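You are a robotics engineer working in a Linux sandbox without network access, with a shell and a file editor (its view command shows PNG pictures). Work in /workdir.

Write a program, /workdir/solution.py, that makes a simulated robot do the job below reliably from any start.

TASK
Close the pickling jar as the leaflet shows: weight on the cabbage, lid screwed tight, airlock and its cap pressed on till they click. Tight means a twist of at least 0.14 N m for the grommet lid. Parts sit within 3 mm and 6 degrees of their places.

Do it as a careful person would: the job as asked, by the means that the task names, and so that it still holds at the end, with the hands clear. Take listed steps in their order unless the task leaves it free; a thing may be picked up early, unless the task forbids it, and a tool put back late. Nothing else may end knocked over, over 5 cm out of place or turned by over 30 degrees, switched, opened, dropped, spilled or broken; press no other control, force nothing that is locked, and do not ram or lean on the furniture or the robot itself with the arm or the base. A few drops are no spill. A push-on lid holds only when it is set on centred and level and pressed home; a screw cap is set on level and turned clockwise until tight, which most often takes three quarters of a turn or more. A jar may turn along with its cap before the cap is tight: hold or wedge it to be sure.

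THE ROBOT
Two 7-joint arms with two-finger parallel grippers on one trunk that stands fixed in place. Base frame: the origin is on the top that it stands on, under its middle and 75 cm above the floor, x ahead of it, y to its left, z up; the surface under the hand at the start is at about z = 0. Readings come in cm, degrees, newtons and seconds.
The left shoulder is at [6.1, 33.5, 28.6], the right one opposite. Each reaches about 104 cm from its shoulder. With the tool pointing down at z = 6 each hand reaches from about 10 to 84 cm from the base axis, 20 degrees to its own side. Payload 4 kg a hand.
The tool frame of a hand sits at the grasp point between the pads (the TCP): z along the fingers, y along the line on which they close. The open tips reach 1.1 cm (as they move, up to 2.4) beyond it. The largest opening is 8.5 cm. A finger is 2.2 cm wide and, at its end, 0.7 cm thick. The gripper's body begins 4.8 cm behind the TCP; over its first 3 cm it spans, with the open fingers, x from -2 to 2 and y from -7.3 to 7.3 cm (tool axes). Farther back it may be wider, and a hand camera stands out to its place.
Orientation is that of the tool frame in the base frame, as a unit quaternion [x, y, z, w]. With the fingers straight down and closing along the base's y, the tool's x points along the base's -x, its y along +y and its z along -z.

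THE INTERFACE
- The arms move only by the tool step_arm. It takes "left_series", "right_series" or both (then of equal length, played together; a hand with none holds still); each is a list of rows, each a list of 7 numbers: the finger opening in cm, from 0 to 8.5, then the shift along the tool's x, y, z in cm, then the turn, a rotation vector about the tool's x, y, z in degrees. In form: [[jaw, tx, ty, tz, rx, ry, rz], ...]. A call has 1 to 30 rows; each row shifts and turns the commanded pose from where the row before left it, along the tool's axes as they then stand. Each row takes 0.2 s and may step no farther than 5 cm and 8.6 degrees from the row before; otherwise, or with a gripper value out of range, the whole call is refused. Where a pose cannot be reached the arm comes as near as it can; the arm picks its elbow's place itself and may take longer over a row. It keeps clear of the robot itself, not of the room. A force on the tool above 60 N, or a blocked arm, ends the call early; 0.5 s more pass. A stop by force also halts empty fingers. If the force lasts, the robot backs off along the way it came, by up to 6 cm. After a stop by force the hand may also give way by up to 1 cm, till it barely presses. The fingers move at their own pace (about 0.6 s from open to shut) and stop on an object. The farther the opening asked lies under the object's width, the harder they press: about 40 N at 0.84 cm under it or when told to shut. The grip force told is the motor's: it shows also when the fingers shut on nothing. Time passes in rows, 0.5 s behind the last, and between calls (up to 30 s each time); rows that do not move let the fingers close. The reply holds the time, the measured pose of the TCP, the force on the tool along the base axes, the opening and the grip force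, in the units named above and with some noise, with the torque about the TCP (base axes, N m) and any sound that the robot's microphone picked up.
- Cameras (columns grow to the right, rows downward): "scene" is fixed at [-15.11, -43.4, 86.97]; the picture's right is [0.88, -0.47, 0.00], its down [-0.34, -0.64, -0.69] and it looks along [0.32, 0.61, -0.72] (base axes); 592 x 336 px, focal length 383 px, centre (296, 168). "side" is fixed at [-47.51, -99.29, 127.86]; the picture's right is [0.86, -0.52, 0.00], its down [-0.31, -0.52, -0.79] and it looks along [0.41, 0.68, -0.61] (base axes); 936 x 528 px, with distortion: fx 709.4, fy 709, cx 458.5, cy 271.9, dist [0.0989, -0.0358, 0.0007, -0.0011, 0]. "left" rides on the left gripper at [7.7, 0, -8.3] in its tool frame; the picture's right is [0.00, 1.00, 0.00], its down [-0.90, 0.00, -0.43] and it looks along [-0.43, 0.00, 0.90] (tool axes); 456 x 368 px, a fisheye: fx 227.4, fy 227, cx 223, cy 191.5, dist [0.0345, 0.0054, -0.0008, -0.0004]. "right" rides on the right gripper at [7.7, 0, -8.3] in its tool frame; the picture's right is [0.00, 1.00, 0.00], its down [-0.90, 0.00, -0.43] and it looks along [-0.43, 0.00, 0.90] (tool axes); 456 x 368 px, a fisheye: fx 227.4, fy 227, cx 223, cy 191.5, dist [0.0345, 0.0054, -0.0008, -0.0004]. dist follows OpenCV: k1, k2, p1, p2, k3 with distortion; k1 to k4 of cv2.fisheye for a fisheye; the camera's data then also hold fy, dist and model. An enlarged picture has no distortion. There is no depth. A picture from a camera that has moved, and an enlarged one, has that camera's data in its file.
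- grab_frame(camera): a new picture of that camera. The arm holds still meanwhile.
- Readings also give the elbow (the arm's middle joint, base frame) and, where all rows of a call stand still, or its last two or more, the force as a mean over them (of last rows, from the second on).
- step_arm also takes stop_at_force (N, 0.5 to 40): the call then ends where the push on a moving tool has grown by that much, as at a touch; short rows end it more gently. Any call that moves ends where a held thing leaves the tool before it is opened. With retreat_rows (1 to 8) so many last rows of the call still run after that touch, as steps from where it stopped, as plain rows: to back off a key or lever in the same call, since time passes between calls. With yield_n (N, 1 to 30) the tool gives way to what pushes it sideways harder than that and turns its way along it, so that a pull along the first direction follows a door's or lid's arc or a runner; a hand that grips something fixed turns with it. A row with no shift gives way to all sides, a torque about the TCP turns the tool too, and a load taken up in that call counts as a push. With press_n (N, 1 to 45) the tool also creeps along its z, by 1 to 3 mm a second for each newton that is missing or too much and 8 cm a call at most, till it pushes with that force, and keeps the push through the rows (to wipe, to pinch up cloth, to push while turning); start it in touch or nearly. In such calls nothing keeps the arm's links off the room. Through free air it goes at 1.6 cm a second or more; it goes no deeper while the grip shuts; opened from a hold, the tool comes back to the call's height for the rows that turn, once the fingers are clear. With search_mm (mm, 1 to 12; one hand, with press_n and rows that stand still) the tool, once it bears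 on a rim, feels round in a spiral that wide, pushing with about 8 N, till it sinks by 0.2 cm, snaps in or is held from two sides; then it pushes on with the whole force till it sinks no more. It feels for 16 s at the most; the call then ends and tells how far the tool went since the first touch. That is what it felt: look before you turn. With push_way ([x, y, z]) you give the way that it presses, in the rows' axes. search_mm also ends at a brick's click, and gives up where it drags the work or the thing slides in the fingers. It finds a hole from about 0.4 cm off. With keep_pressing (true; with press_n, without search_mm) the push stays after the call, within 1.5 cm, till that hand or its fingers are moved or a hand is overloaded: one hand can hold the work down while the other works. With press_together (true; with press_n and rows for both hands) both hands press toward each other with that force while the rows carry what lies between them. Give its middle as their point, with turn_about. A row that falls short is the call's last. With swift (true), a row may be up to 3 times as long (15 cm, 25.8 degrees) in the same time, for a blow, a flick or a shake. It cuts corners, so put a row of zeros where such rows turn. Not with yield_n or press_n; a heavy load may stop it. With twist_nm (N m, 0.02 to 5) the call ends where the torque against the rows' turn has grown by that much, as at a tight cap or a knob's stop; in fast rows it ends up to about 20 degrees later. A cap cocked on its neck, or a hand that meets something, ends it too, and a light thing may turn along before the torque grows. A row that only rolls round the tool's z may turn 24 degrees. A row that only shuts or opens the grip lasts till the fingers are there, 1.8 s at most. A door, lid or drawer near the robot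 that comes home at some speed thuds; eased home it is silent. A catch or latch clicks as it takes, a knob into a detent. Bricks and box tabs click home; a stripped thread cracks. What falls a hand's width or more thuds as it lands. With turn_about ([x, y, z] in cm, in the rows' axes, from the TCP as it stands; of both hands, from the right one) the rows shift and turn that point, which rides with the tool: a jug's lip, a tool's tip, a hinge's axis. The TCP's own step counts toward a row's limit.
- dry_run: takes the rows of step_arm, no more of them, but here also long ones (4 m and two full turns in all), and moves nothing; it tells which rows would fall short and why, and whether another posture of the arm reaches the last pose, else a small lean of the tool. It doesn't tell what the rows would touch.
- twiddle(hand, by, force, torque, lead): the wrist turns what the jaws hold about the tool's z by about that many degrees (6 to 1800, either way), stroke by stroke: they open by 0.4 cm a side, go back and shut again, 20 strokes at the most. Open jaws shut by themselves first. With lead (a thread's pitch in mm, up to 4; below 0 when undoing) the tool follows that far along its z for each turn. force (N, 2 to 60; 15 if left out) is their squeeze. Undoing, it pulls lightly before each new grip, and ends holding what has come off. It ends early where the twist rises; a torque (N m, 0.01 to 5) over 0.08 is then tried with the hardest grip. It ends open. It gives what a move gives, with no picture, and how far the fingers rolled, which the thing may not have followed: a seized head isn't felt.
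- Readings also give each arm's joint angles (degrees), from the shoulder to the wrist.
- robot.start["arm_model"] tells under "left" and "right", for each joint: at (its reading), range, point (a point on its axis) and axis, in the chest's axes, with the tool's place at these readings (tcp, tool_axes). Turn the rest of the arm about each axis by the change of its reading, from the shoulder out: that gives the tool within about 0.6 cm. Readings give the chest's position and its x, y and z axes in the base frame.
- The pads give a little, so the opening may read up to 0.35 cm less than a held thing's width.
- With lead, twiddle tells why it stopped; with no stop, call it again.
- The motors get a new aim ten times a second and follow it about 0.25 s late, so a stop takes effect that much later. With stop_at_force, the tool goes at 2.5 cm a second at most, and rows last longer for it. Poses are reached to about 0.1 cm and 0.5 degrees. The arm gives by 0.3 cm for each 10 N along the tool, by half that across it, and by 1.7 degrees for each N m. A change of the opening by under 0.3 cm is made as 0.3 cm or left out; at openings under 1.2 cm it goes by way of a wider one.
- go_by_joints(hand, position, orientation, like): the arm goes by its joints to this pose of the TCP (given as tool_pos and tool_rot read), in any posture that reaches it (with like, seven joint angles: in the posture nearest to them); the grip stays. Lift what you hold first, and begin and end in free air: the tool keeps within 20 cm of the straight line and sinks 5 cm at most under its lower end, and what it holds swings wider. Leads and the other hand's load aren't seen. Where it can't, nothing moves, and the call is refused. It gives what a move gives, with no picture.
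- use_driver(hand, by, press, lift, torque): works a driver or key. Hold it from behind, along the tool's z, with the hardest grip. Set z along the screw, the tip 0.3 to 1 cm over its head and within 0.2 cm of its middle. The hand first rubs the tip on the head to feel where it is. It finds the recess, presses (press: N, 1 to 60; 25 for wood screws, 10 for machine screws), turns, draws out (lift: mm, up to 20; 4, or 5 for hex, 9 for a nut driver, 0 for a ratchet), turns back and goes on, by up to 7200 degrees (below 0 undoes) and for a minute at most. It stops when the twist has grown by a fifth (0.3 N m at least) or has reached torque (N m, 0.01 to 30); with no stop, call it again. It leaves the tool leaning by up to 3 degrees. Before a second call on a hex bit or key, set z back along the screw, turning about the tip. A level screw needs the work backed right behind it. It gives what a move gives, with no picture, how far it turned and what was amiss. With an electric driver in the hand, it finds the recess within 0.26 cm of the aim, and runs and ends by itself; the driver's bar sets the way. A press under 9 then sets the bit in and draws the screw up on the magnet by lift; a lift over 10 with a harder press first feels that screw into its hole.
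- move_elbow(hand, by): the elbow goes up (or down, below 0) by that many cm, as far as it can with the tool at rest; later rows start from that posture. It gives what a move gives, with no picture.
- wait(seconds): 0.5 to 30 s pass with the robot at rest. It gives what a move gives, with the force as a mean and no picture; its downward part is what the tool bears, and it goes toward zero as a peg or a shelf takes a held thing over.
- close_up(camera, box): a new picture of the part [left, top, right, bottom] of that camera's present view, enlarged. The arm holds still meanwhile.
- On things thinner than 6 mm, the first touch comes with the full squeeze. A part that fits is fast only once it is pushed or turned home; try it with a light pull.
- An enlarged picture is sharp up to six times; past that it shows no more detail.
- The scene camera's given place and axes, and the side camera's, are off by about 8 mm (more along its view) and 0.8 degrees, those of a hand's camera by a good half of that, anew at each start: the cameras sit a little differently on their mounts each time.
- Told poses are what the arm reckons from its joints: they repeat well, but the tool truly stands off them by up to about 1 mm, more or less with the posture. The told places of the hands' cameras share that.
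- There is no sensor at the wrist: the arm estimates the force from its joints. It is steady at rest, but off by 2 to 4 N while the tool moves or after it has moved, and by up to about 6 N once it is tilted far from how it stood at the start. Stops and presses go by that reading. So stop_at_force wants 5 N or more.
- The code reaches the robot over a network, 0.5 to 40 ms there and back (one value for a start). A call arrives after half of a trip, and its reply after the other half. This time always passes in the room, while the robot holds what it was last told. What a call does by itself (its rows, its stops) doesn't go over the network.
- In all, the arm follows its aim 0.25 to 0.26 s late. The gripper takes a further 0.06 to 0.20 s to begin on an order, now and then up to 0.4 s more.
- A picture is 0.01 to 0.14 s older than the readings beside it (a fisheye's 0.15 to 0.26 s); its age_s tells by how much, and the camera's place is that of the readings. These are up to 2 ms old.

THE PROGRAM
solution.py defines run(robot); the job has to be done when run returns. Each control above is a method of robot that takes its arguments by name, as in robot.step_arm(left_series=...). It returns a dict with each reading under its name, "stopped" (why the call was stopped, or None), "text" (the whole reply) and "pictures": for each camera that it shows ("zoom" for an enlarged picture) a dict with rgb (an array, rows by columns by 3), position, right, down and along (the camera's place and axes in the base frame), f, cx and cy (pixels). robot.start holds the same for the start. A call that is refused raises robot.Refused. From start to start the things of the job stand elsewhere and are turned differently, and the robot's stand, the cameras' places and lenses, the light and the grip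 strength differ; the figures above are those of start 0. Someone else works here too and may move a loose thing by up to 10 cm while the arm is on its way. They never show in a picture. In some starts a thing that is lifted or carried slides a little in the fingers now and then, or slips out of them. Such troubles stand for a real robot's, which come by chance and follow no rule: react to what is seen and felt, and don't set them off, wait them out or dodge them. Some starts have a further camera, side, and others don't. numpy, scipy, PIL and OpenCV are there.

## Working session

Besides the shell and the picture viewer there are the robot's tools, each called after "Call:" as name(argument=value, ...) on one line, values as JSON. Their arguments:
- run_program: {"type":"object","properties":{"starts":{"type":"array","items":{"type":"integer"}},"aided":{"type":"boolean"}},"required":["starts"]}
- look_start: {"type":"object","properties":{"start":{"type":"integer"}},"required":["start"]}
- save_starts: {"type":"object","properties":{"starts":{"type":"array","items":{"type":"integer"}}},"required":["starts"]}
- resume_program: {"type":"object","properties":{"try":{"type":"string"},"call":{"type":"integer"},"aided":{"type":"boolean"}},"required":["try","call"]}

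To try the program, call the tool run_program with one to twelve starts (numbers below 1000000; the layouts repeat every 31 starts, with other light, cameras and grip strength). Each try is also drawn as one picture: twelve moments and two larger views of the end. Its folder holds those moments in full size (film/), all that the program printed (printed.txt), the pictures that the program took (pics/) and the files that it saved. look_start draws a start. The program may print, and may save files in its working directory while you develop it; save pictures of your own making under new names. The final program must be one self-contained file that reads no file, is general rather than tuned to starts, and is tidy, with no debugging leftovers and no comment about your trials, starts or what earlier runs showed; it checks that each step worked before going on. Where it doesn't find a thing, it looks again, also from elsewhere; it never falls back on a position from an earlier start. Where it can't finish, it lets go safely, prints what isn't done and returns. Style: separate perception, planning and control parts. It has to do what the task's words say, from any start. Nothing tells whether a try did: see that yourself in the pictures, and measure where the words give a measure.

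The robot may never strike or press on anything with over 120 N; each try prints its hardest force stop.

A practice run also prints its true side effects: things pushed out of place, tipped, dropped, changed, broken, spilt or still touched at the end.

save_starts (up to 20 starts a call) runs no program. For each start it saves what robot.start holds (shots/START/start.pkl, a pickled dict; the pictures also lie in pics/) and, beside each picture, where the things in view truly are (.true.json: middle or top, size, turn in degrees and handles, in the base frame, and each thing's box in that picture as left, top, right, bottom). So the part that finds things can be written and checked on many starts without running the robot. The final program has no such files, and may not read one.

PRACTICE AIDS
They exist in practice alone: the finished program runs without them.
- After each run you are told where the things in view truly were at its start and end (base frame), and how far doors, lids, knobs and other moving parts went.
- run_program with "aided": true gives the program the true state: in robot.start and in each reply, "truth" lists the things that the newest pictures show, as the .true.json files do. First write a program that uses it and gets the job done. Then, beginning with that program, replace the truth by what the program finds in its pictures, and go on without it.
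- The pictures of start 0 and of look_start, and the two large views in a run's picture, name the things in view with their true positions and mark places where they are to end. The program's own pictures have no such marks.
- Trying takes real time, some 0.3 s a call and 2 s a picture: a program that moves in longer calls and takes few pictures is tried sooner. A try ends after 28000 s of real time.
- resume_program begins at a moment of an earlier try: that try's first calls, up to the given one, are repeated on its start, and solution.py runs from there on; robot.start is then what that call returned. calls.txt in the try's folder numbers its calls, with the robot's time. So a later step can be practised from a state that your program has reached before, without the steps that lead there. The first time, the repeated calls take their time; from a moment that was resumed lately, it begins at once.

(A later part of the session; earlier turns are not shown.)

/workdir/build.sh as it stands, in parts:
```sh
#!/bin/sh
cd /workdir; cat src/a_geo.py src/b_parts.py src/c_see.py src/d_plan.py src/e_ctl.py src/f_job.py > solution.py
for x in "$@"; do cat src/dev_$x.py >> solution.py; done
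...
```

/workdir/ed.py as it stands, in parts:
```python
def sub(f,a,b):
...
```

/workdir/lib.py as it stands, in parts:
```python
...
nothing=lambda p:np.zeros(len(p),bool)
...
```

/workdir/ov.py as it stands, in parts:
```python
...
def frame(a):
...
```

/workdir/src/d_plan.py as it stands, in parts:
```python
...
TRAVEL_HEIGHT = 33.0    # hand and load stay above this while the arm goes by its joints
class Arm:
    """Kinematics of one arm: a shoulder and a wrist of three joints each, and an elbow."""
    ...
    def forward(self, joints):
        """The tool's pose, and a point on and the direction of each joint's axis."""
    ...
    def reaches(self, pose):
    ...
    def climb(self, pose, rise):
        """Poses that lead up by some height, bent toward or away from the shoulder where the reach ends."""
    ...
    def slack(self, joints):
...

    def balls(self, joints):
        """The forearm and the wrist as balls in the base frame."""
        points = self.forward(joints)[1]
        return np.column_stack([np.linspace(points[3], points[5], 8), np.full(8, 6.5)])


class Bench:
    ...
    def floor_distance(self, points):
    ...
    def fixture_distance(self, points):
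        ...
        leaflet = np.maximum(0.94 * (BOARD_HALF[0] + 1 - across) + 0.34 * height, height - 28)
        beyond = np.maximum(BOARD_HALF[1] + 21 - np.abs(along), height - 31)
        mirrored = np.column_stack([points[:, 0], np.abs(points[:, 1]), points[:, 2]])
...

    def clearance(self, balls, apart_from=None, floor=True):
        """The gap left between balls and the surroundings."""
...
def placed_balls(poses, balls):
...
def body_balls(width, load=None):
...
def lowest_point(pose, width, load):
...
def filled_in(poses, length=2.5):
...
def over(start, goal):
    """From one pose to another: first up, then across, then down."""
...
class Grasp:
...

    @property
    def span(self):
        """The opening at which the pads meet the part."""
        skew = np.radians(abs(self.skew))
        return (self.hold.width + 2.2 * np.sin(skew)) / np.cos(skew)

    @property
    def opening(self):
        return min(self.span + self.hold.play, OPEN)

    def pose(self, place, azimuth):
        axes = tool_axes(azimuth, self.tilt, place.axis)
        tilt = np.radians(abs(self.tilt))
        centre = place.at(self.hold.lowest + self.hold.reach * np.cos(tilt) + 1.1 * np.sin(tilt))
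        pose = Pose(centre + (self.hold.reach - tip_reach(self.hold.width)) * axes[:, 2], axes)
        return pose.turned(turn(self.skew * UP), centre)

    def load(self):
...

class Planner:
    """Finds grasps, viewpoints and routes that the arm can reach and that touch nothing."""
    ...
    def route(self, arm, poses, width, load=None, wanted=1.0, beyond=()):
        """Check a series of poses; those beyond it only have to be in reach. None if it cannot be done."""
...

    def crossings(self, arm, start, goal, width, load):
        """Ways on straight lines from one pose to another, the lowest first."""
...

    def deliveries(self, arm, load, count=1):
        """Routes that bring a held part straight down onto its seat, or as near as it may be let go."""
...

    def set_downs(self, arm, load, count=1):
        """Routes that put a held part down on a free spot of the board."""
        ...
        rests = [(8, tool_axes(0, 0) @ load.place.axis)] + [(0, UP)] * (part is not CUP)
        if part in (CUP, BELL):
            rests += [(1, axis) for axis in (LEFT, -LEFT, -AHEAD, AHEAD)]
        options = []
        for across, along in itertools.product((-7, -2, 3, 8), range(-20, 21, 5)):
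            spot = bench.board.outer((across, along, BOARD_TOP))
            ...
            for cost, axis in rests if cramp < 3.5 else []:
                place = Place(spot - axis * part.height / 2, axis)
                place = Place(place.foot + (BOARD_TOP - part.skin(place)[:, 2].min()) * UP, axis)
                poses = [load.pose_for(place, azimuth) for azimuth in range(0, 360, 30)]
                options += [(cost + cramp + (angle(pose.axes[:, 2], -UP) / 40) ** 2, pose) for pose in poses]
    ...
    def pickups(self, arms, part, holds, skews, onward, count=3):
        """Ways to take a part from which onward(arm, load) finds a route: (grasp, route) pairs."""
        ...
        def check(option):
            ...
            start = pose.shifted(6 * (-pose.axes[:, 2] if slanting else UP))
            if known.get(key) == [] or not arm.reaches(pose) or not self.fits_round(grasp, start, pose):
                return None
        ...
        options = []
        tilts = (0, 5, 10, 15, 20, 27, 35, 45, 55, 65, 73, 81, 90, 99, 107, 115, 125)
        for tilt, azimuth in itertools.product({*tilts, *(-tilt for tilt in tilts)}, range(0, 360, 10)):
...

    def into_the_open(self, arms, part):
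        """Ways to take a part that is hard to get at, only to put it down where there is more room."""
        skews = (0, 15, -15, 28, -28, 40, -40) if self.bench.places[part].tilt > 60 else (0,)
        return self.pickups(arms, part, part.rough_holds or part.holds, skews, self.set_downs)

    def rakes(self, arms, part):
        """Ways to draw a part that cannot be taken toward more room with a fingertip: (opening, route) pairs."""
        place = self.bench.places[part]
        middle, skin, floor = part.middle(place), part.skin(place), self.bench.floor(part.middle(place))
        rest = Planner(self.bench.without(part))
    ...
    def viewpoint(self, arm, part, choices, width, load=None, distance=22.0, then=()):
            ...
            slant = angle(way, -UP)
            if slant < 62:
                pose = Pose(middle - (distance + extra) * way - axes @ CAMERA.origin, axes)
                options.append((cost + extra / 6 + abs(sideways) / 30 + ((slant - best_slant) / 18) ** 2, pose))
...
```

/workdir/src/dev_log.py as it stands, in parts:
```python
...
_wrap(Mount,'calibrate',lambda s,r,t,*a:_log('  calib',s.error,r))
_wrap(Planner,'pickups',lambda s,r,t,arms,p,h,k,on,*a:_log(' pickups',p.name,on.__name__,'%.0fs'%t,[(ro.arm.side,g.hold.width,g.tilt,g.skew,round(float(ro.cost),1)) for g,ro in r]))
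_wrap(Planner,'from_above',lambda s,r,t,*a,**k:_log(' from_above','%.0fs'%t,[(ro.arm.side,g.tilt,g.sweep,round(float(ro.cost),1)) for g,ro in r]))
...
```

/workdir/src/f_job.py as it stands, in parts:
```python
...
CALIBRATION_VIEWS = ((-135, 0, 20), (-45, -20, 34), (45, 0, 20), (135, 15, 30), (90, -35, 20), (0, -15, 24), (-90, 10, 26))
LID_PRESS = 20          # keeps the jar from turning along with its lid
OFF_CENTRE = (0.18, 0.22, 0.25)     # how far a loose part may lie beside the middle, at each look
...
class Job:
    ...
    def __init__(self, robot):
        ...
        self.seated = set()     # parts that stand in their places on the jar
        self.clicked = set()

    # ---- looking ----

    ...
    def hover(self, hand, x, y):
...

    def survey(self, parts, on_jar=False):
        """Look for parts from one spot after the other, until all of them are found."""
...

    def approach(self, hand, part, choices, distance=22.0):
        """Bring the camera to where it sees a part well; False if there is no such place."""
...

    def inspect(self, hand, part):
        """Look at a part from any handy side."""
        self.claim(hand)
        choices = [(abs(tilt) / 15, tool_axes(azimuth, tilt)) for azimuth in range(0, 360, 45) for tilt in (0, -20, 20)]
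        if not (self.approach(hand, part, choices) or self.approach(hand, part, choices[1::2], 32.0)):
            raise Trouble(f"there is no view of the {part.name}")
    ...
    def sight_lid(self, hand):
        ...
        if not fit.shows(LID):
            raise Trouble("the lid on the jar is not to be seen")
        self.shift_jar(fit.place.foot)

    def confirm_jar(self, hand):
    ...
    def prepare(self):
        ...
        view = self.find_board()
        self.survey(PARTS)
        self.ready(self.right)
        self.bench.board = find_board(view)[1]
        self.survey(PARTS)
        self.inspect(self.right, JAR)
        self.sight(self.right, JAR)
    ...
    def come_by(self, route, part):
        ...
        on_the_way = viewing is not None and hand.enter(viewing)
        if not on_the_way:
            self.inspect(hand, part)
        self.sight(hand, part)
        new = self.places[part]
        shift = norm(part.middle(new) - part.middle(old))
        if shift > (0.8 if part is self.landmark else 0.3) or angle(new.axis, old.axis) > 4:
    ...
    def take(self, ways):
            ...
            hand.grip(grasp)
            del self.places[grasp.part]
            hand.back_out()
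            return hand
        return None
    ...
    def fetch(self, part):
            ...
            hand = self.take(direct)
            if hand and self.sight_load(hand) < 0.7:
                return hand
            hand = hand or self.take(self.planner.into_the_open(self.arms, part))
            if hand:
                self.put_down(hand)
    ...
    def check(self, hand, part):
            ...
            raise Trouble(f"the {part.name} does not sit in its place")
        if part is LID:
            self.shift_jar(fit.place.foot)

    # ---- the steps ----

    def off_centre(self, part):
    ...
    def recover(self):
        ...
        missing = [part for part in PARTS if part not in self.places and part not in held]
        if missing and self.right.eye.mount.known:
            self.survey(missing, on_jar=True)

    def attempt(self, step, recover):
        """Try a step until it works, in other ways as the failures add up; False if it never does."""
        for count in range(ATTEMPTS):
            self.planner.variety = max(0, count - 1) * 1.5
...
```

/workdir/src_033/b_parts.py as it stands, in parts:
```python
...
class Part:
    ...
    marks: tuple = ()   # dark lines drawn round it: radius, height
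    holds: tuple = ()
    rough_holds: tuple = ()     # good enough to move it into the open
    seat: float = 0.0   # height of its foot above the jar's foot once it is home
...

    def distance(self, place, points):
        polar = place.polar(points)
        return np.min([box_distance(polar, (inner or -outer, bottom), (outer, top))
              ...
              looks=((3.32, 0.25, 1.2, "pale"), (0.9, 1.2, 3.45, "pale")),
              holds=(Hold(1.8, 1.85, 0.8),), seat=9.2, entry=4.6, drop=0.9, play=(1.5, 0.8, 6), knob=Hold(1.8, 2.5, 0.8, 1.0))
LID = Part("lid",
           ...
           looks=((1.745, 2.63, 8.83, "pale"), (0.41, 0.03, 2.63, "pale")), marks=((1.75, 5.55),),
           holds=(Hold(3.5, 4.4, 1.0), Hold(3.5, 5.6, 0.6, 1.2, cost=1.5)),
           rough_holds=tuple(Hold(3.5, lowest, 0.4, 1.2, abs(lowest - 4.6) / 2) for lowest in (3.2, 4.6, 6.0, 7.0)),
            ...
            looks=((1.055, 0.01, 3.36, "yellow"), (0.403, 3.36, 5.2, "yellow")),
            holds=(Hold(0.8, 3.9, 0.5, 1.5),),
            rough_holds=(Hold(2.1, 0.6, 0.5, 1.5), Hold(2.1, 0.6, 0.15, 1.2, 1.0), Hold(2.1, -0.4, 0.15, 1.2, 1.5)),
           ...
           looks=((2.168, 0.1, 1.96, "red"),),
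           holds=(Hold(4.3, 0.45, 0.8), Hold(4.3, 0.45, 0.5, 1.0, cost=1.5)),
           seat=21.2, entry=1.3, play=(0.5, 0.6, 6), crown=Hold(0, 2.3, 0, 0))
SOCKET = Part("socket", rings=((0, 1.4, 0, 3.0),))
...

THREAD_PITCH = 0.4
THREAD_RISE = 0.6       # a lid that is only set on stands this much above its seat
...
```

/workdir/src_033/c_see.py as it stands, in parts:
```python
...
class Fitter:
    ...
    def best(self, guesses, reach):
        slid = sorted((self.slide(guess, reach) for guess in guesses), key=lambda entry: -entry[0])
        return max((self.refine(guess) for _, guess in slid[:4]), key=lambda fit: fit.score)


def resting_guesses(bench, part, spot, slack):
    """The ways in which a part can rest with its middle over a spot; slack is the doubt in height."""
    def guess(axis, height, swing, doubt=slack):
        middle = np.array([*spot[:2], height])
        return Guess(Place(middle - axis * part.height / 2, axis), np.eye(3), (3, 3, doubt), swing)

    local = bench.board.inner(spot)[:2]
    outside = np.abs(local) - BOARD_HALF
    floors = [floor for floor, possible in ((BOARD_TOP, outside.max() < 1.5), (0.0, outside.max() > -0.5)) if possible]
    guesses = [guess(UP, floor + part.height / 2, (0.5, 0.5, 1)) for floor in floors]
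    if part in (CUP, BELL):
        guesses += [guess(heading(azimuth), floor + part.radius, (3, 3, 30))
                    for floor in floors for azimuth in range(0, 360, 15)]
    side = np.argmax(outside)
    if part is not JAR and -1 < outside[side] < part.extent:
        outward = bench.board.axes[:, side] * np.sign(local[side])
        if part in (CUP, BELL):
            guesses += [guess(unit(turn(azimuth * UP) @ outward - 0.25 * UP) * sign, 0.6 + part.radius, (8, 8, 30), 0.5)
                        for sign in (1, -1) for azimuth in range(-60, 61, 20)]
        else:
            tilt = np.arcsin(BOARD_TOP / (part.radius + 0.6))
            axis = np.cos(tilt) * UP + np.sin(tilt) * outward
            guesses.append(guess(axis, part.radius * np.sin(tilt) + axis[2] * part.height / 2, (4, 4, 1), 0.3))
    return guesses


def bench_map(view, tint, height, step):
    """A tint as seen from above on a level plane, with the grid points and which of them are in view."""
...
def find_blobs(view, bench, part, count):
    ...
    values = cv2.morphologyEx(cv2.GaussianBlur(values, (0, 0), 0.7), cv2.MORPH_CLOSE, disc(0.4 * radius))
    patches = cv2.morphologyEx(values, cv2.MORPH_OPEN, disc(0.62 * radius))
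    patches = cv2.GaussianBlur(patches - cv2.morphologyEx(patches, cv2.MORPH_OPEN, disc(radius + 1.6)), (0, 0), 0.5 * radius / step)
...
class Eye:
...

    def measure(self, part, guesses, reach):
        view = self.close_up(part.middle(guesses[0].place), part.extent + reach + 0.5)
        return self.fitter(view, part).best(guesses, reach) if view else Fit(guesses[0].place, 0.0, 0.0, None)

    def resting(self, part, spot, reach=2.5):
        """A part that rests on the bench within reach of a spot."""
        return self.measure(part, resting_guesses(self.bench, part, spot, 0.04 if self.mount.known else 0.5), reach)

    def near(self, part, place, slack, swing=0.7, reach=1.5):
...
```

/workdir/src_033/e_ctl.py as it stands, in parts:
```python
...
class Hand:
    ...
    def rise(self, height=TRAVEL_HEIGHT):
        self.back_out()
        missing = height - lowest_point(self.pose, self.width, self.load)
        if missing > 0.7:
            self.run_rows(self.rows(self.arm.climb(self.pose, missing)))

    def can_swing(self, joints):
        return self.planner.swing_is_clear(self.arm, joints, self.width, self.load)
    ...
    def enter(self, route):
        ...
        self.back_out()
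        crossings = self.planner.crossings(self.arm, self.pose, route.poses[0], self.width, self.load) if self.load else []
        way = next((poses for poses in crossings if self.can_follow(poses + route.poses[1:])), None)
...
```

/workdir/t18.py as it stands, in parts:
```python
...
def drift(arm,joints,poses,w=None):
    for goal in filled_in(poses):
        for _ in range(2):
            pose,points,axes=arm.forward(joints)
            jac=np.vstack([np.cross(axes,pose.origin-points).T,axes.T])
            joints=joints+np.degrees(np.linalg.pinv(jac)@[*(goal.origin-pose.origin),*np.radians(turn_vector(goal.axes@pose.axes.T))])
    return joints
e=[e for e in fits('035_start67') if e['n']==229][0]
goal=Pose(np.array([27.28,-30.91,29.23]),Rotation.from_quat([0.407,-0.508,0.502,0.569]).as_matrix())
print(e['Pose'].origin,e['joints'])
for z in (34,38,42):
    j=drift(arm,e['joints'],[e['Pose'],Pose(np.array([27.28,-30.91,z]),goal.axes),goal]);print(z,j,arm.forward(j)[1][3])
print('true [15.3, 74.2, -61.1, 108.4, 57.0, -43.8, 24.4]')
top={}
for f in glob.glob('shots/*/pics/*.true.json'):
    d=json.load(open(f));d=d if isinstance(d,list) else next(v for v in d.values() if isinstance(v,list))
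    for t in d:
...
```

```bash
cd /workdir && cat > p1.py <<'EOF'
import ed
B,C,D,E,F=('b_parts.py','c_see.py','d_plan.py','e_ctl.py','f_job.py')
# ---- models
ed.sub(B,'''    holds: tuple = ()
''','''    rests: tuple = (0,)     # tilts at which it is laid out on the bench
    tumbles: tuple = ()     # and those at which it may also come to rest after a fall
    holds: tuple = ()
''')
ed.sub(B,'''    def distance(self, place, points):
        polar''','''    def resting(self, spot, axis):
        """Its place with a given axis, its middle over a spot and its lowest point as high as that spot."""
        place = Place(spot - axis * self.height / 2, axis)
        return Place(place.foot + (spot[2] - self.skin(place)[:, 2].min()) * UP, axis)

    def distance(self, place, points):
        polar''')
ed.sub(B,'''              holds=(Hold(1.8, 1.85, 0.8),), seat=9.2,''','''              tumbles=(90, 137.5, 180), holds=(Hold(1.8, 1.85, 0.8),),
              rough_holds=(Hold(1.8, 1.85, 0.8), Hold(6.6, 0.2, 0.8, 1.5, 1.0), Hold(6.6, 1.4, 0.8, 1.5, 1.0)),
              seat=9.2,''')
ed.sub(B,'''           holds=(Hold(3.5, 4.4, 1.0), Hold''','''           rests=(90,), tumbles=(180,), holds=(Hold(3.5, 4.4, 1.0), Hold''')
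ed.sub(B,'''            holds=(Hold(0.8, 3.9, 0.5, 1.5),),''','''            rests=(0, 90), holds=(Hold(0.8, 3.9, 0.5, 1.5),),''')
ed.sub(B,'''           holds=(Hold(4.3, 0.45, 0.8), Hold(4.3, 0.45, 0.5, 1.0, cost=1.5)),
''','''           tumbles=(90,), holds=(Hold(4.3, 0.45, 0.8), Hold(4.3, 0.45, 0.5, 1.0, cost=1.5)),
           rough_holds=tuple(Hold(4.3, lowest, reach, play, cost) for lowest in (0.0, 0.45, 1.2)
                             for reach, play, cost in ((0.8, 2.0, 0.0), (0.5, 1.0, 1.5))),
''')
ed.sub(B,'''THREAD_PITCH =''','''CAP_BORE = 1.78
THREAD_PITCH =''')
# ---- perception
ed.sub(C,'''        return max((self.refine(guess) for _, guess in slid[:4]), key=lambda fit: fit.score)
''','''        return max((self.refine(guess) for _, guess in slid[:4]), key=lambda fit: fit.score)

    def right_way_up(self, place):
        """The cap has the same outline both ways up; its open end is the one that shows an inner rim."""
        flipped = Place(place.at(CAP.height), -place.axis)
        near, far = (place, flipped) if (self.eye - CAP.middle(place)) @ place.axis < 0 else (flipped, place)
        rim = near.circle(CAP_BORE, 0, 48)
        rim = rim[~self.covered(rim)]
        if len(rim) < 8:
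            return place
        normals = unit(np.cross(rim - self.eye, np.cross(near.axis, rim - near.foot)))
        steps = self.steps(Edges(rim, normals, np.full(len(rim), "shade")), np.linspace(-0.1, 0.1, 9), 0.07)
        return near if np.percentile(steps.max(axis=1), 30) > 1.2 else far
''')
old=open('src/'+C).read();a=old.index('def resting_guesses');b=old.index('def bench_map')
ed.sub(C,old[a:b],'''def resting_guesses(bench, part, spot, slack):
    """The usual and the odd ways in which a part can rest over a spot; slack is the doubt in height."""
    def guess(axis, floor, swing, doubt=slack):
        return Guess(part.resting(np.array([*spot[:2], floor]), axis), np.eye(3), (3, 3, doubt), swing)

    def level(tilts):
        return [guess(turn(azimuth * UP) @ turn(tilt * LEFT) @ UP, floor, (3, 3, 30) if tilt % 180 else (0.5, 0.5, 1))
                for floor in floors for tilt in tilts for azimuth in range(0, 360, 15 if tilt % 180 else 360)]

    local = bench.board.inner(spot)[:2]
    outside = np.abs(local) - BOARD_HALF
    floors = [floor for floor, possible in ((BOARD_TOP, outside.max() < 1.5), (0.0, outside.max() > -0.5)) if possible]
    usual, side = level(part.rests), np.argmax(outside)
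    if part is not JAR and -1 < outside[side] < part.extent:    # it may hang over the board's edge
        outward = bench.board.axes[:, side] * np.sign(local[side])
        if 90 in part.rests:
            usual += [guess(unit(turn(azimuth * UP) @ outward - 0.25 * UP) * sign, 0.0, (8, 8, 30), 0.5)
                      for sign in (1, -1) for azimuth in range(-60, 61, 20)]
        else:
            tilt = np.arcsin(BOARD_TOP / (part.radius + 0.6))
            usual.append(guess(np.cos(tilt) * UP + np.sin(tilt) * outward, 0.0, (4, 4, 1), 0.3))
    return usual, level(part.tumbles)


''')
ed.sub(C,'''        return self.measure(part, resting_guesses(self.bench, part, spot, 0.04 if self.mount.known else 0.5), reach)
''','''        usual, odd = resting_guesses(self.bench, part, spot, 0.04 if self.mount.known else 0.5)
        return self.measure(part, usual, reach, odd if self.mount.known else ())
''')
ed.sub(C,'''    def measure(self, part, guesses, reach):
        view = self.close_up(part.middle(guesses[0].place), part.extent + reach + 0.5)
        return self.fitter(view, part).best(guesses, reach) if view else Fit(guesses[0].place, 0.0, 0.0, None)
''','''    def measure(self, part, guesses, reach, odd_guesses=()):
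        """The best fit within reach of the guesses; the odd ones count only where they fit clearly better."""
        view = self.close_up(part.middle(guesses[0].place), part.extent + reach + 0.5)
        if view is None:
            return Fit(guesses[0].place, 0.0, 0.0, None)
        fitter = self.fitter(view, part)
        fit = fitter.best(guesses, reach)
        if odd_guesses and not fit.sure:
            odd = fitter.best(odd_guesses, reach)
            fit = odd if odd.quality > max(0.8, fit.quality + 0.1) else fit
        return replace(fit, place=fitter.right_way_up(fit.place)) if part is CAP else fit
''')
ed.sub(C,'''disc(0.62 * radius))''','''disc(0.62 * min(radius, 0.6 * part.height)))''')
# ---- planning
ed.sub(D,'''    def balls(self, joints):
        """The forearm and the wrist as balls in the base frame."""
        points = self.forward(joints)[1]
        return np.column_stack([np.linspace(points[3], points[5], 8), np.full(8, 6.5)])
''','''    def drift(self, poses):
        """The postures that the arm takes by itself along poses: it moves its joints as little as it can."""
        path = [self.joints]
        for goal in poses:
            pose, points, axes = self.forward(path[-1])
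            slopes = np.vstack([np.radians(np.cross(axes, pose.origin - points).T), axes.T])
            path.append(path[-1] + np.linalg.pinv(slopes) @ [*(goal.origin - pose.origin), *turn_vector(goal.axes @ pose.axes.T)])
        return np.array(path)

    def balls(self, joints):
        """The arm from the middle of the upper arm to the wrist, as balls in the base frame."""
        shoulder, elbow, wrist = self.forward(joints)[1][[1, 3, 5]]
        centres = np.vstack([np.linspace(shoulder, elbow, 7)[3:], np.linspace(elbow, wrist, 8)[1:]])
        return np.column_stack([centres, np.full(len(centres), 6.5)])
''')
ed.sub(D,'height - 31)','height - 38)')
old=open('src/'+D).read();a=old.index('    def crossings');b=old.index('    def deliveries')
ed.sub(D,old[a:b],'''    def arm_keeps_clear(self, arm, poses):
        """Whether the arm, left to itself from its present posture, can follow poses and touches nothing."""
        dense = filled_in(poses)
        if not all(map(arm.reaches, dense)):
            return False
        path = arm.drift(dense)
        return arm.slack(path) > -3 and self.bench.clearance(np.vstack([*map(arm.balls, path[::2])])) > 0

    def way_in(self, arm, start, width, load):
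        """A pose to which a load can go on the level toward the middle of the board and then rise, or None."""
        middle = load.part.middle(load.place.carried_by(start))
        along = self.bench.board.inner(middle)[1]
        shift = (self.bench.board.outer((1.0, np.clip(along, -10, 10), 0)) - middle) * [1, 1, 0]
        balls, rise = body_balls(width, load), TRAVEL_HEIGHT - lowest_point(start, width, load)
        for length in np.arange(norm(shift), 2, -1.5):
            goal = start.shifted(length * unit(shift))
            poses = [start, goal, *arm.climb(goal, rise)]
            if self.bench.clearance(placed_balls(filled_in(poses, 1.5)[1:], balls)) > 0.7 and self.arm_keeps_clear(arm, poses):
                return goal
        return None

    def crossings(self, route, start, width, load):
        """Ways on straight lines from a pose to the first one of a route, the lowest first."""
        ends = [(pose, lowest_point(pose, width, load)) for pose in (start, route.poses[0])]
        for level in np.arange(max(height for _, height in ends), TRAVEL_HEIGHT + 4, 4.0):
            up, down = ([pose, *route.arm.climb(pose, level - height)] for pose, height in ends)
            across = filled_in([up[-1], down[-1]])
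            if (self.bench.clearance(placed_balls(across, body_balls(width, load))) > 1.0
                    and self.arm_keeps_clear(route.arm, up + down[::-1] + route.poses[1:])):
                yield up[1:] + down[::-1]

''')
ed.sub(D,'''        if part in (CUP, BELL):
            rests +=''','''        if 90 in part.rests + part.tumbles:
            rests +=''')
ed.sub(D,'''                place = Place(spot - axis * part.height / 2, axis)
                place = Place(place.foot + (BOARD_TOP - part.skin(place)[:, 2].min()) * UP, axis)
                poses = [load.pose_for(place, azimuth)''','''                place = part.resting(spot, axis)
                poses = [load.pose_for(place, azimuth)''')
ed.sub(D,'''    def pose(self, place, azimuth):
        axes = tool_axes(azimuth, self.tilt, place.axis)
        tilt = np.radians(abs(self.tilt))
        centre = place.at(self.hold.lowest + self.hold.reach * np.cos(tilt) + 1.1 * np.sin(tilt))
''','''    @property
    def height(self):
        """Where along the part the middle line of the pads crosses its axis."""
        tilt = np.radians(abs(self.tilt))
        return self.hold.lowest + self.hold.reach * np.cos(tilt) + 1.1 * np.sin(tilt)

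    def pose(self, place, azimuth):
        axes, centre = tool_axes(azimuth, self.tilt, place.axis), place.at(self.height)
''')
ed.sub(D,'107, 115, 125)','107, 115, 125, 135, 150, 165, 180)')
ed.sub(D,'''            if known.get(key) == [] or not arm.reaches(pose) or not self.fits_round(grasp, start, pose):''','''            if known.get(key) == [] or grasp.height < 0.2 or not arm.reaches(pose) or not self.fits_round(grasp, start, pose):''')
ed.sub(D,'''        """Ways to take a part that is hard to get at, only to put it down where there is more room."""
        skews = (0, 15, -15, 28, -28, 40, -40) if self.bench.places[part].tilt > 60 else (0,)''','''        """Ways to take a part that lies badly, only to put it down with more room or turned over."""
        skews = (0, 15, -15, 28, -28, 40, -40) if 90 in part.rests and abs(self.bench.places[part].tilt - 90) < 30 else (0,)''')
ed.sub(D,'''            if slant < 62:
''','''            if slant < 62 and (part is not CAP or abs(way @ place.axis) > 0.5):     # its ends tell which way up it is
''')
# ---- control
ed.sub(E,'''        missing = height - lowest_point(self.pose, self.width, self.load)
        if missing > 0.7:
            self.run_rows(self.rows(self.arm.climb(self.pose, missing)))
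''','''        for _ in range(2):
            missing = height - lowest_point(self.pose, self.width, self.load)
            if missing < 0.7 or self.run_rows(self.rows(self.arm.climb(self.pose, missing))):
                break

    def carry_in(self):
        """Keep a load low while it leaves the rim of the board, as far as there is room for that."""
        for leave in (lambda: None, self.back_out):
            leave()
            goal = self.planner.way_in(self.arm, self.pose, self.width, self.load)
            if goal:
                self.way_out = None
                return self.move(goal)
''')
ed.sub(E,'self.planner.crossings(self.arm, self.pose, route.poses[0], self.width, self.load)','self.planner.crossings(route, self.pose, self.width, self.load)')
# ---- job
old=open('src/'+F).read();a=old.index('    def survey');b=old.index('    def approach')
ed.sub(F,old[a:b],'''    def survey(self, parts, spots=LOOKOUTS):
        """Look for parts on the bench from one spot after the other; returns those that were not found."""
        for part in parts:
            self.forget(part)
        for across, along in spots:
            if parts:
                x, y, _ = self.bench.board.outer((across, along, 0))
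                view = self.hover(self.right, x, min(y, 12))
                for part in parts:
                    fit = self.right.eye.search(view, part)
                    if fit:
                        self.note(part, fit)
                parts = [part for part in parts if part not in self.places]
        return parts

    def find_all(self, parts, spots=LOOKOUTS):
        missing = self.survey(parts, spots)
        if missing:
            raise Trouble("not to be seen: " + ", ".join(part.name for part in missing))

    def find_on_jar(self, part):
        """Look for a part on the jar; True if the views from two sides agree on it."""
        fits, seat = [], self.places[JAR].raised(part.seat)
        self.places[part] = seat
        try:
            for azimuths in ((45, 90, 135), (225, 270, 315)):
                self.inspect(self.right, part, azimuths)
                fits.append(self.right.eye.on_jar(part, seat))
        finally:
            self.forget(part)
        if all(fit.shows(part) for fit in fits) and norm(fits[0].place.foot - fits[1].place.foot) < 0.8:
            self.note(part, max(fits, key=lambda fit: fit.score))
        return part in self.places

''')
ed.sub(F,'''    def inspect(self, hand, part):''','''    def inspect(self, hand, part, azimuths=range(0, 360, 45)):''')
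ed.sub(F,'''for azimuth in range(0, 360, 45) for tilt in (0, -20, 20)]
        if not (self.approach(hand, part, choices) or self.approach(hand, part, choices[1::2], 32.0)):''','''for azimuth in azimuths for tilt in (0, -20, 20)]
        if not (self.approach(hand, part, choices) or self.approach(hand, part, choices, 32.0)):''')
ed.sub(F,'''        self.survey(PARTS)
        self.ready(self.right)
        self.bench.board = find_board(view)[1]
        self.survey(PARTS)
''','''        self.find_all(PARTS)
        self.ready(self.right)
        self.bench.board = find_board(view)[1]
        self.find_all(PARTS)
''')
ed.sub(F,'''LID_PRESS = 20 ''','''LOOKOUTS = ((3, 0), (3, 20), (3, -20), (-3, 32), (-3, -32), (12, 10), (12, -10), (-9, 12), (-9, -12))   # over the board
LID_PRESS = 20 ''')
ed.sub(F,'''        if missing and self.right.eye.mount.known:
            self.survey(missing, on_jar=True)
''','''        if missing and self.right.eye.mount.known:
            lost = self.survey(missing, LOOKOUTS[:1])
            self.find_all([part for part in lost if JAR in lost or not self.find_on_jar(part)], LOOKOUTS[1:])
            if CAP in missing and CAP not in self.seated and BELL in self.seated:   # it may have hit the bell
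                self.lay_in(BELL)
''')
ed.sub(F,'''            del self.places[grasp.part]
            hand.back_out()
''','''            del self.places[grasp.part]
            hand.move(pose.steps_to(hand.way_out, 2.5, 8.0)[0])
''')
ed.sub(F,'''            if hand and self.sight_load(hand) < 0.7:
                return hand
''','''            if hand and self.sight_load(hand) < 0.7:
                hand.carry_in()
                return hand
''')
ed.sub(F,'''        if not on_the_way:
            self.inspect(hand, part)
''','''        if not on_the_way:
            if hand.load and hand.tries == 1 and hand is self.witness:   # no detour with a load for a second look
                return hand.enter(route)
            self.inspect(hand, part)
''')
ed.sub(F,'''        self.clicked = set()
''','''        self.clicked = set()
        self.witness = None     # the hand that last saw where the lid stands on the jar
''')
ed.sub(F,'''            raise Trouble("the lid on the jar is not to be seen")
''','''            raise Trouble("the lid on the jar is not to be seen")
        self.witness = hand
''')
ed.sub(F,'''        if part is LID:
            self.shift_jar(fit.place.foot)

    # ---- the steps''','''        if part is LID:
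            self.witness = hand
            self.shift_jar(fit.place.foot)

    # ---- the steps''')
EOF
cp -r src src_035; python3 p1.py && ./build.sh log && cat t2.py
```

```text
from lib import *
PL=pickle.load(open('places.pkl','rb'));st=pickle.load(open('shots/0/start.pkl','rb'))
def solve(b,parts=(WEIGHT,LID,CUP,BELL,CAP),easy=8.5):
    arms=[(Arm(st,'right'),0),(Arm(st,'left'),1.5)];P=Planner(b);out=[];ok=True
    for p in(WEIGHT,LID,CUP,BELL,CAP):
        if p in parts:
            t=time.time();r=P.to_the_jar(arms,p);o=p.name[-4:]
            f=lambda r:'%s t%d%s%s c%.1f'%(r[0][1].arm.side[0],r[0][0].tilt,'*' if r[0][0].hold.cost else '','k%d'%r[0][0].skew if r[0][0].skew else '',r[0][1].cost) if r else '-'
            o+=' '+f(r)
            if not r or r[0][1].cost>easy:
                r2=P.into_the_open(arms,p);o+=' OPEN '+f(r2)
                if not r2 or r2[0][1].cost>10:
                    r3=P.rakes(arms,p);o+=' SHOVE '+('%s w%.0f %s c%.1f'%(r3[0][1].arm.side[0],r3[0][0],r3[0][1].poses[2].origin-r3[0][1].poses[1].origin,r3[0][1].cost) if r3 else '-')
                    if not(r or r2 or r3): ok=False;o+=' NONE %s %s'%(p.middle(b.places[p]),b.places[p].axis)
            out.append(o+' %.0fs'%(time.time()-t))
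        b.places[p]=b.places[JAR].raised(p.seat)
    return ok,' | '.join(out)
def bench_of(name):
    b=Bench();b.places={p:Place(*PL[name][n]) for p,n in NAMES.items()};b.places[JAR]=Place(np.array([*b.places[JAR].foot[:2],1.1]),UP)
    b.board=Pose(np.array([*(b.places[JAR].foot[:2]+[3.5,1]),0]),np.eye(3));return b
if __name__=='__main__':
  for name in PL:
    if len(sys.argv)>1 and name.split('s')[1] not in sys.argv[1:]: continue
    print(name,solve(bench_of(name),(CUP,BELL,CAP))[1],flush=True)
```

```bash
cd /workdir && cat > p2.py <<'EOF'
import ed
B,C,D,E,F=('b_parts.py','c_see.py','d_plan.py','e_ctl.py','f_job.py')
old=open('src/'+E).read();a=old.index('    def carry_in');b=old.index('    def can_swing')
ed.sub(E,old[a:b],'''    def carry_in(self):
        """Lift a load just clear, and keep it low while it leaves the rim of the board."""
        for lifted in (self.pose.steps_to(self.way_out, 2.5, 8.0)[0], self.way_out):
            self.move(lifted)
            goal = self.planner.way_in(self.arm, self.pose, self.width, self.load)
            if goal:
                self.way_out = None
                return self.move(goal)

''')
ed.sub(F,'''            hand.move(pose.steps_to(hand.way_out, 2.5, 8.0)[0])
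''','''            hand.carry_in()
''')
ed.sub(F,'''                hand.carry_in()
                return hand
            hand = hand or''','''                return hand
            hand = hand or''')
EOF
python3 p2.py && ./build.sh log && cat > t20.py <<'EOF'
from t2 import *
from t10 import layout
# tumbled parts: simulate the regrasps
part={'cap':CAP,'weight':WEIGHT,'cup':CUP}[sys.argv[1]];tilt=float(sys.argv[2])
for seed in range(int(sys.argv[3]),int(sys.argv[4])):
    b=layout(seed);r=np.random.default_rng(seed+99)
    for p in (WEIGHT,LID,CUP,BELL,CAP):
        if p is part: break
        b.places[p]=b.places[JAR].raised(p.seat)
    del b.places[part]
    while True:
        c=b.board.outer((r.uniform(-17,10),r.uniform(-22,22),0));c[2]=b.floor(c)
        pl=part.resting(c,turn(r.uniform(0,360)*UP)@turn(tilt*LEFT)@UP);S=part.skin(pl)
        if b.clearance(np.column_stack([S,np.zeros(len(S))]),None,False)>.3 and b.floor_distance(S).min()>-.05: break
    b.places[part]=pl;arms=[(Arm(st,'right'),0),(Arm(st,'left'),1.5)];P=Planner(b);o='';t=time.time()
    for count in range(4):
        d=P.to_the_jar(arms,part)
        if d and not(count==0 and d[0][1].cost>8.5): o+=' JAR %s t%d c%.1f'%(d[0][1].arm.side[0],d[0][0].tilt,d[0][1].cost);break
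        w=P.into_the_open(arms,part)
        if not w:
            if d: o+=' JAR c%.1f'%d[0][1].cost;break
            k=P.rakes(arms,part);o+=' RAKE %d'%len(k)
            if not k: o+=' FAIL';break
            q=b.places[part];b.places[part]=Place(q.foot+(k[0][1].poses[2].origin-k[0][1].poses[1].origin)*.8,q.axis);continue
        g,ro=w[0];del b.places[part];s=P.set_downs(ro.arm,g.load())[0];b.places[part]=g.load().place.carried_by(s.poses[1])
        o+=' open %s w%.1f l%.1f t%d c%.1f ->%.0f'%(ro.arm.side[0],g.hold.width,g.hold.lowest,g.tilt,ro.cost,b.places[part].tilt)
    else: o+=' FAIL'
    print(seed,b.board.origin[:2],c[:2].round(),o,'%.0fs'%(time.time()-t),flush=True)
EOF
(python3 t20.py cap 180 0 10 > /tmp/a.txt; python3 t20.py weight 137.5 0 5 >> /tmp/a.txt) & (python3 t20.py cap 90 0 8 > /tmp/b.txt; python3 t20.py cup 180 0 5 >> /tmp/b.txt; python3 t20.py weight 180 0 3 >> /tmp/b.txt) ; wait; cat /tmp/a.txt /tmp/b.txt
```

```text
0 [30  8] [39. 13.]  open r w4.3 l1.2 t-165 c15.1 ->165 open r w4.3 l0.5 t-135 c11.0 ->90 JAR r t90 c6.8 21s
1 [ 25.5 -37. ] [ 31. -33.]  open r w4.3 l0.5 t150 c14.8 ->90 JAR r t65 c5.2 11s
2 [30  8] [38.  2.]  open r w4.3 l1.2 t-165 c15.8 ->165 open r w4.3 l0.5 t-135 c11.0 ->90 JAR r t90 c6.8 14s
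3 [30  8] [17. 12.]  open r w4.3 l1.2 t165 c14.7 ->165 open r w4.3 l0.5 t135 c12.5 ->90 JAR r t90 c6.8 13s
4 [ 30.2 -31. ] [ 22. -43.]  open r w4.3 l0.5 t150 c15.4 ->90 JAR r t81 c7.7 7s
5 [ 30.2 -31. ] [ 36. -23.]  open r w4.3 l1.2 t165 c14.5 ->165 open r w4.3 l0.5 t150 c15.2 ->90 JAR r t81 c7.7 17s
6 [ 25.5 -37. ] [ 26. -15.]  open r w4.3 l1.2 t165 c15.0 ->165 open r w4.3 l0.0 t-135 c12.1 ->90 JAR r t81 c8.4 13s
7 [ 25.6 -10.6] [ 35. -31.]  open r w4.3 l1.2 t-165 c15.8 ->165 open r w4.3 l0.0 t-135 c13.6 ->90 JAR r t73 c5.6 10s
8 [ 30.2 -31. ] [24. -9.]  open r w4.3 l1.2 t165 c14.6 ->165 open r w4.3 l0.5 t150 c15.2 ->90 JAR r t81 c7.7 13s
9 [ 25.5 -37. ] [ 32. -31.]  open r w4.3 l1.2 t165 c15.4 ->165 open r w4.3 l0.0 t-135 c12.1 ->90 JAR r t81 c8.4 14s
0 [30  8] [39. 13.]  open r w6.6 l1.4 t-125 c10.8 ->90 open r w1.8 l1.9 t-65 c7.3 ->90 open r w1.8 l1.9 t-81 c7.1 ->90 open r w1.8 l1.9 t-81 c7.1 ->90 FAIL 16s
1 [ 25.5 -37. ] [ 31. -33.]  open r w6.6 l0.2 t107 c11.1 ->90 JAR r t-45 c15.1 5s
2 [30  8] [38.  2.]  open r w6.6 l0.2 t-115 c10.5 ->90 open r w1.8 l1.9 t-65 c6.3 ->90 open r w1.8 l1.9 t-65 c6.3 ->90 open r w1.8 l1.9 t-65 c6.3 ->90 FAIL 19s
3 [30  8] [37. 11.]  open r w6.6 l0.2 t-115 c10.3 ->90 JAR l t-45 c11.0 6s
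4 [ 30.2 -31. ] [ 25. -11.]  open r w6.6 l0.2 t125 c12.1 ->90 open r w6.6 l0.2 t-90 c8.4 ->90 JAR r t45 c13.0 9s
0 [30  8] [39. 13.]  JAR r t-81 c7.3 1s
1 [ 25.5 -37. ] [ 31. -33.]  JAR r t45 c7.0 1s
2 [30  8] [38.  2.]  JAR r t73 c6.2 1s
3 [30  8] [17. 12.]  open r w4.3 l0.5 t-99 c5.7 ->90 JAR r t90 c6.1 8s
4 [ 30.2 -31. ] [ 22. -43.]  open r w4.3 l0.5 t-90 c8.5 ->90 JAR r t73 c5.4 8s
5 [ 30.2 -31. ] [ 36. -23.]  JAR r t73 c5.1 1s
6 [ 25.5 -37. ] [ 26. -15.]  JAR r t65 c5.6 1s
7 [ 25.6 -10.6] [ 35. -31.]  open r w4.3 l0.0 t90 c6.8 ->90 JAR r t73 c5.8 7s
0 [30  8] [39. 13.]  open r w3.5 l4.6 t-165 c15.6 ->165 open r w3.5 l4.6 t-165 c15.0 ->165 open r w3.5 l4.6 t-165 c15.0 ->165 open r w3.5 l4.6 t-165 c15.0 ->165 FAIL 21s
1 [ 25.5 -37. ] [ 31. -33.]  open r w3.5 l4.6 t-165 c17.1 ->165 open r w3.5 l4.6 t-135 c14.0 ->90 JAR r t90 c8.8 14s
2 [30  8] [38.  2.]  open r w3.5 l4.6 t-165 c14.8 ->165 open r w3.5 l4.6 t135 c12.1 ->90 JAR r t90 c7.7 16s
3 [30  8] [21. 16.]  open r w3.5 l4.6 t165 c15.0 ->165 open r w3.5 l4.6 t135 c12.4 ->90 JAR r t90 c7.3 14s
4 [ 30.2 -31. ] [ 36. -15.]  open r w3.5 l4.6 t165 c15.6 ->165 JAR r t-107 c18.2 29s
0 [30  8] [39. 13.]  open r w6.6 l1.4 t165 c15.9 ->165 open r w6.6 l1.4 t135 c14.8 ->90 open r w1.8 l1.9 t-81 c8.6 ->90 open r w1.8 l1.9 t-81 c7.1 ->90 FAIL 19s
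1 [ 25.5 -37. ] [ 31. -33.]  open r w6.6 l1.4 t165 c16.8 ->165 open r w6.6 l1.4 t-135 c14.2 ->90 JAR r t-45 c15.1 9s
2 [30  8] [38.  2.]  open r w6.6 l1.4 t-165 c16.9 ->165 open r w6.6 l1.4 t-135 c15.1 ->90 JAR l t-45 c15.8 11s
```

```bash
cd /workdir && cat > p3.py <<'EOF'
import ed
B,C,D,E,F=('b_parts.py','c_see.py','d_plan.py','e_ctl.py','f_job.py')
old=open('src/'+D).read();a=old.index('    def set_downs');b=old.index('        options = []\n        for across')
ed.sub(D,old[a:b],'''    def set_downs(self, arm, load, count=1, most_tilt=181):
        """Routes that put a held part down on a free spot of the board: upright, lying, or at worst as it hangs."""
        part, bench = load.part, self.bench
        rests = [(8, tool_axes(0, 0) @ load.place.axis)] + [(0, UP)] * (0 in part.rests)
        if 90 in part.rests + part.tumbles:
            rests += [(1 if 90 in part.rests else 3, axis) for axis in (LEFT, -LEFT, -AHEAD, AHEAD)]
        rests = [(cost, axis) for cost, axis in rests if angle(axis, UP) < most_tilt and (cost < 8 or most_tilt > 180)]
''')
old=open('src/'+D).read();a=old.index('    def into_the_open');b=old.index('    def rakes')
ed.sub(D,old[a:b],'''    def into_the_open(self, arms, part):
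        """Ways to take a part that lies badly, only to put it down turned over or with more room."""
        tilt, holds = self.bench.places[part].tilt, part.rough_holds or part.holds
        skews = (0, 15, -15, 28, -28, 40, -40) if 90 in part.rests and abs(tilt - 90) < 30 else (0,)
        tumbled = tilt > max(part.rests) + 35
        return (tumbled and self.pickups(arms, part, holds, skews, partial(self.set_downs, most_tilt=tilt - 30))
                or self.pickups(arms, part, holds, skews, self.set_downs))

''')
old=open('src/'+D).read();a=old.index('    def set_downs');b=old.index('        options = []\n        for across')
ed.sub(D,old[a:b],'''    def set_downs(self, arm, load, count=1, below=None):
        """Routes that put a held part down on a free spot of the board: upright, lying, or at worst as it hangs.

        With below, only rests with less than that tilt will do.
        """
        part, bench = load.part, self.bench
        rests = [(0, UP)] * (0 in part.rests)
        if 90 in part.rests + part.tumbles and (below or 180) > 90:
            rests += [(1 if 90 in part.rests else 3, axis) for axis in (LEFT, -LEFT, -AHEAD, AHEAD)]
        if below is None:
            rests.append((8, tool_axes(0, 0) @ load.place.axis))
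''')
ed.sub(D,'most_tilt=tilt - 30','below=tilt - 30')
ed.sub('dev_log.py',"on.__name__","getattr(on,'__name__','turn over')")
EOF
python3 p3.py && ./build.sh log
(python3 t20.py cap 180 0 12 > /tmp/a.txt; python3 t20.py weight 137.5 0 5 >> /tmp/a.txt) & (python3 t20.py cap 90 2 8 > /tmp/b.txt; python3 t20.py cup 180 0 5 >> /tmp/b.txt; python3 t20.py weight 180 0 3 >> /tmp/b.txt) ; wait; cat /tmp/a.txt /tmp/b.txt
```

```text
0 [30  8] [39. 13.]  open r w4.3 l0.0 t135 c16.4 ->90 JAR r t90 c6.8 22s
1 [ 25.5 -37. ] [ 31. -33.]  open r w4.3 l0.0 t135 c14.3 ->90 JAR r t99 c8.0 13s
2 [30  8] [38.  2.]  open r w4.3 l0.5 t150 c18.0 ->150 JAR l t107 c13.3 16s
3 [30  8] [17. 12.]  open r w4.3 l0.5 t150 c16.3 ->150 JAR l t107 c13.3 19s
4 [ 30.2 -31. ] [ 22. -43.]  open r w4.3 l0.5 t150 c17.0 ->150 open r w4.3 l0.0 t125 c13.4 ->90 JAR r t73 c7.1 27s
5 [ 30.2 -31. ] [ 36. -23.]  open r w4.3 l0.5 t150 c16.4 ->150 open r w4.3 l0.0 t125 c13.4 ->90 JAR r t73 c7.1 35s
6 [ 25.5 -37. ] [ 26. -15.]  open r w4.3 l0.5 t150 c15.1 ->90 JAR r t65 c5.2 16s
7 [ 25.6 -10.6] [ 35. -31.]  open r w4.3 l0.5 t150 c17.3 ->150 JAR r t107 c13.7 29s
8 [ 30.2 -31. ] [24. -9.]  open r w4.3 l0.5 t150 c16.8 ->150 open r w4.3 l0.0 t125 c13.4 ->90 JAR r t73 c7.1 29s
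9 [ 25.5 -37. ] [ 32. -31.]  open r w4.3 l0.0 t135 c14.5 ->90 JAR r t99 c8.0 19s
10 [ 30.2 -31. ] [ 28. -16.]  open r w4.3 l0.5 t150 c16.9 ->150 open r w4.3 l0.0 t125 c13.4 ->90 JAR r t73 c7.1 32s
11 [25.5  3. ] [34.  4.]  open l w4.3 l0.5 t150 c16.5 ->90 JAR r t73 c5.2 44s
0 [30  8] [39. 13.]  open r w6.6 l1.4 t-125 c12.8 ->90 open r w1.8 l1.9 t73 c14.3 ->90 JAR l t-45 c11.7 25s
1 [ 25.5 -37. ] [ 31. -33.]  open r w6.6 l0.2 t107 c13.1 ->90 JAR r t-45 c15.1 9s
2 [30  8] [38.  2.]  open r w6.6 l0.2 t-115 c12.5 ->90 open r w1.8 l1.9 t65 c11.7 ->90 JAR l t45 c9.4 28s
3 [30  8] [37. 11.]  open r w6.6 l0.2 t-115 c12.3 ->90 JAR l t-45 c11.0 15s
4 [ 30.2 -31. ] [ 25. -11.]  open r w6.6 l0.2 t125 c14.1 ->90 open r w6.6 l0.2 t-45 c13.0 ->0 JAR r t0 c4.6 29s
2 [30  8] [38.  2.]  JAR r t73 c6.2 1s
3 [30  8] [17. 12.]  open r w4.3 l0.5 t-99 c7.7 ->90 JAR r t90 c6.1 24s
4 [ 30.2 -31. ] [ 22. -43.]  open r w4.3 l0.5 t-90 c10.5 ->90 JAR r t73 c5.4 27s
5 [ 30.2 -31. ] [ 36. -23.]  JAR r t73 c5.1 2s
6 [ 25.5 -37. ] [ 26. -15.]  JAR r t65 c5.6 3s
7 [ 25.6 -10.6] [ 35. -31.]  open r w4.3 l0.0 t90 c8.8 ->90 JAR r t73 c5.8 56s
0 [30  8] [39. 13.]  open r w3.5 l4.6 t135 c13.9 ->90 JAR r t90 c7.7 13s
1 [ 25.5 -37. ] [ 31. -33.]  open r w3.5 l4.6 t150 c16.4 ->90 JAR r t65 c8.9 18s
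2 [30  8] [38.  2.]  open r w3.5 l4.6 t150 c16.0 ->150 JAR r t99 c13.8 18s
3 [30  8] [21. 16.]  open r w3.5 l4.6 t135 c11.1 ->90 JAR r t90 c7.3 15s
4 [ 30.2 -31. ] [ 36. -15.]  open r w3.5 l4.6 t150 c15.7 ->90 JAR r t90 c8.2 31s
0 [30  8] [39. 13.]  open r w6.6 l1.4 t-125 c18.7 ->90 open r w1.8 l1.9 t73 c14.3 ->90 JAR l t-45 c11.7 44s
1 [ 25.5 -37. ] [ 31. -33.]  open r w6.6 l0.2 t135 c16.8 ->90 JAR r t-45 c15.1 12s
2 [30  8] [38.  2.]  open r w6.6 l1.4 t135 c18.6 ->90 open r w6.6 l1.4 t55 c11.9 ->0 JAR r t0 c0.9 35s
```

```bash
cd /workdir && cat > p4.py <<'EOF'
import ed
B,C,D,E,F=('b_parts.py','c_see.py','d_plan.py','e_ctl.py','f_job.py')
ed.sub(D,'''            rests.append((8, tool_axes(0, 0) @ load.place.axis))
''','''            hanging = tool_axes(0, 0) @ load.place.axis
            rests.append((8 + angle(hanging, UP) / 20, hanging))
''')
EOF
python3 p4.py && ./build.sh log
(python3 t20.py cap 180 2 6 > /tmp/a.txt) & (python3 t20.py cap 180 7 9 > /tmp/b.txt; python3 t20.py cup 180 2 3 >> /tmp/b.txt) ; wait; cat /tmp/a.txt /tmp/b.txt
cat > src/dev_x4.py <<'EOF'

def run(robot):
    try:
        J=resumed(robot,74,'035_start74',308);J.forget(CAP);J.clicked.add(CUP)
        J.recover()
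        J.attempt(partial(J.click_on,CAP),J.recover);J.leave()
    except Exception:
        import traceback;_log('CRASH',traceback.format_exc())
    _pk.dump(_K,open('fits.pkl','wb'))
EOF
./build.sh log res x4
```

```text
2 [30  8] [38.  2.]  open r w4.3 l0.5 t150 c18.0 ->90 JAR r t90 c7.6 23s
3 [30  8] [17. 12.]  open r w4.3 l0.5 t150 c16.3 ->90 JAR r t90 c7.6 27s
4 [ 30.2 -31. ] [ 22. -43.]  open r w4.3 l0.5 t150 c17.0 ->90 JAR r t81 c7.7 21s
5 [ 30.2 -31. ] [ 36. -23.]  open r w4.3 l0.5 t150 c16.4 ->90 JAR r t81 c7.7 31s
7 [ 25.6 -10.6] [ 35. -31.]  open r w4.3 l0.5 t150 c17.3 ->90 JAR r t99 c8.4 36s
8 [ 30.2 -31. ] [24. -9.]  open r w4.3 l0.5 t150 c16.8 ->90 JAR r t81 c7.7 19s
2 [30  8] [38.  2.]  open r w3.5 l4.6 t150 c16.0 ->90 JAR r t90 c7.7 21s
```

Call:
resume_program(try="035_start74", call=308, aided=true)

```text
start 74: the program ran to its end; ended at 740 s after 103 calls; force stops 0; side effects: none; picture: runs/040_start74/film.png
truly, at the start (base frame, cm): pickling jar middle [22.0, -3.0, 7.8], turned -90.0 degrees; pickle weight middle [34.4, -21.7, 2.9], turned 88.0 degrees; float bell middle [12.6, -8.0, 3.7], turned 142.0 degrees; grommet lid middle [25.4, 14.9, 2.9], turned -144.0 degrees; airlock cup middle [12.3, 22.9, 2.8], turned 32.0 degrees; vent cap middle [23.0, -26.5, 2.1], turned -70.0 degrees; pickling leaflet middle [53.2, -2.5, 13.3], turned -87.0 degrees; masa ball middle [50.1, 24.9, 3.3]; nutcracker lever middle [40.8, 55.0, 19.6], turned to -95.0 degrees (shut -95.0, open 0.0); pickling board middle [25.5, -2.0, 2.1], turned -90.0 degrees; masa ball middle [59.1, 23.9, 3.3]; pastry dough middle [57.0, 39.0, 3.3]; pastry board middle [57.0, 35.0, 0.8], turned 180.0 degrees; bean jug middle [47.0, -32.1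, 4.3], turned -90.0 degrees
truly, at the end (base frame, cm): pickling jar middle [21.9, -2.9, 7.8], turned -93.0 degrees; pickle weight middle [22.0, -2.9, 12.1], turned 154.0 degrees; float bell middle [21.9, -2.8, 20.7], turned 153.0 degrees; grommet lid middle [21.9, -2.9, 15.1], turned 58.0 degrees; airlock cup middle [21.9, -2.9, 18.7], turned -80.0 degrees; vent cap middle [21.9, -2.9, 23.3], turned -179.0 degrees; cherry stoner plunger middle [27.0, 74.0, 18.7], slid to -0.0 (shut 0.0, open 3.4); pickling board middle [25.5, -2.0, 2.1], turned -90.0 degrees; nutcracker lever middle [40.8, 55.0, 19.6], turned to -95.0 degrees (shut -95.0, open 0.0); pickling leaflet middle [53.2, -2.5, 13.3], turned -87.0 degrees
truly, parts that move: nutcracker lever turns from -95 (shut) to 0 (open) degrees: -95 at the start, -95 to -95 on the way, -95 at the end; cherry stoner plunger slides from 0 (shut) to 34 (open) mm: -0 at the start, -0 to -0 on the way, -0 at the end
```

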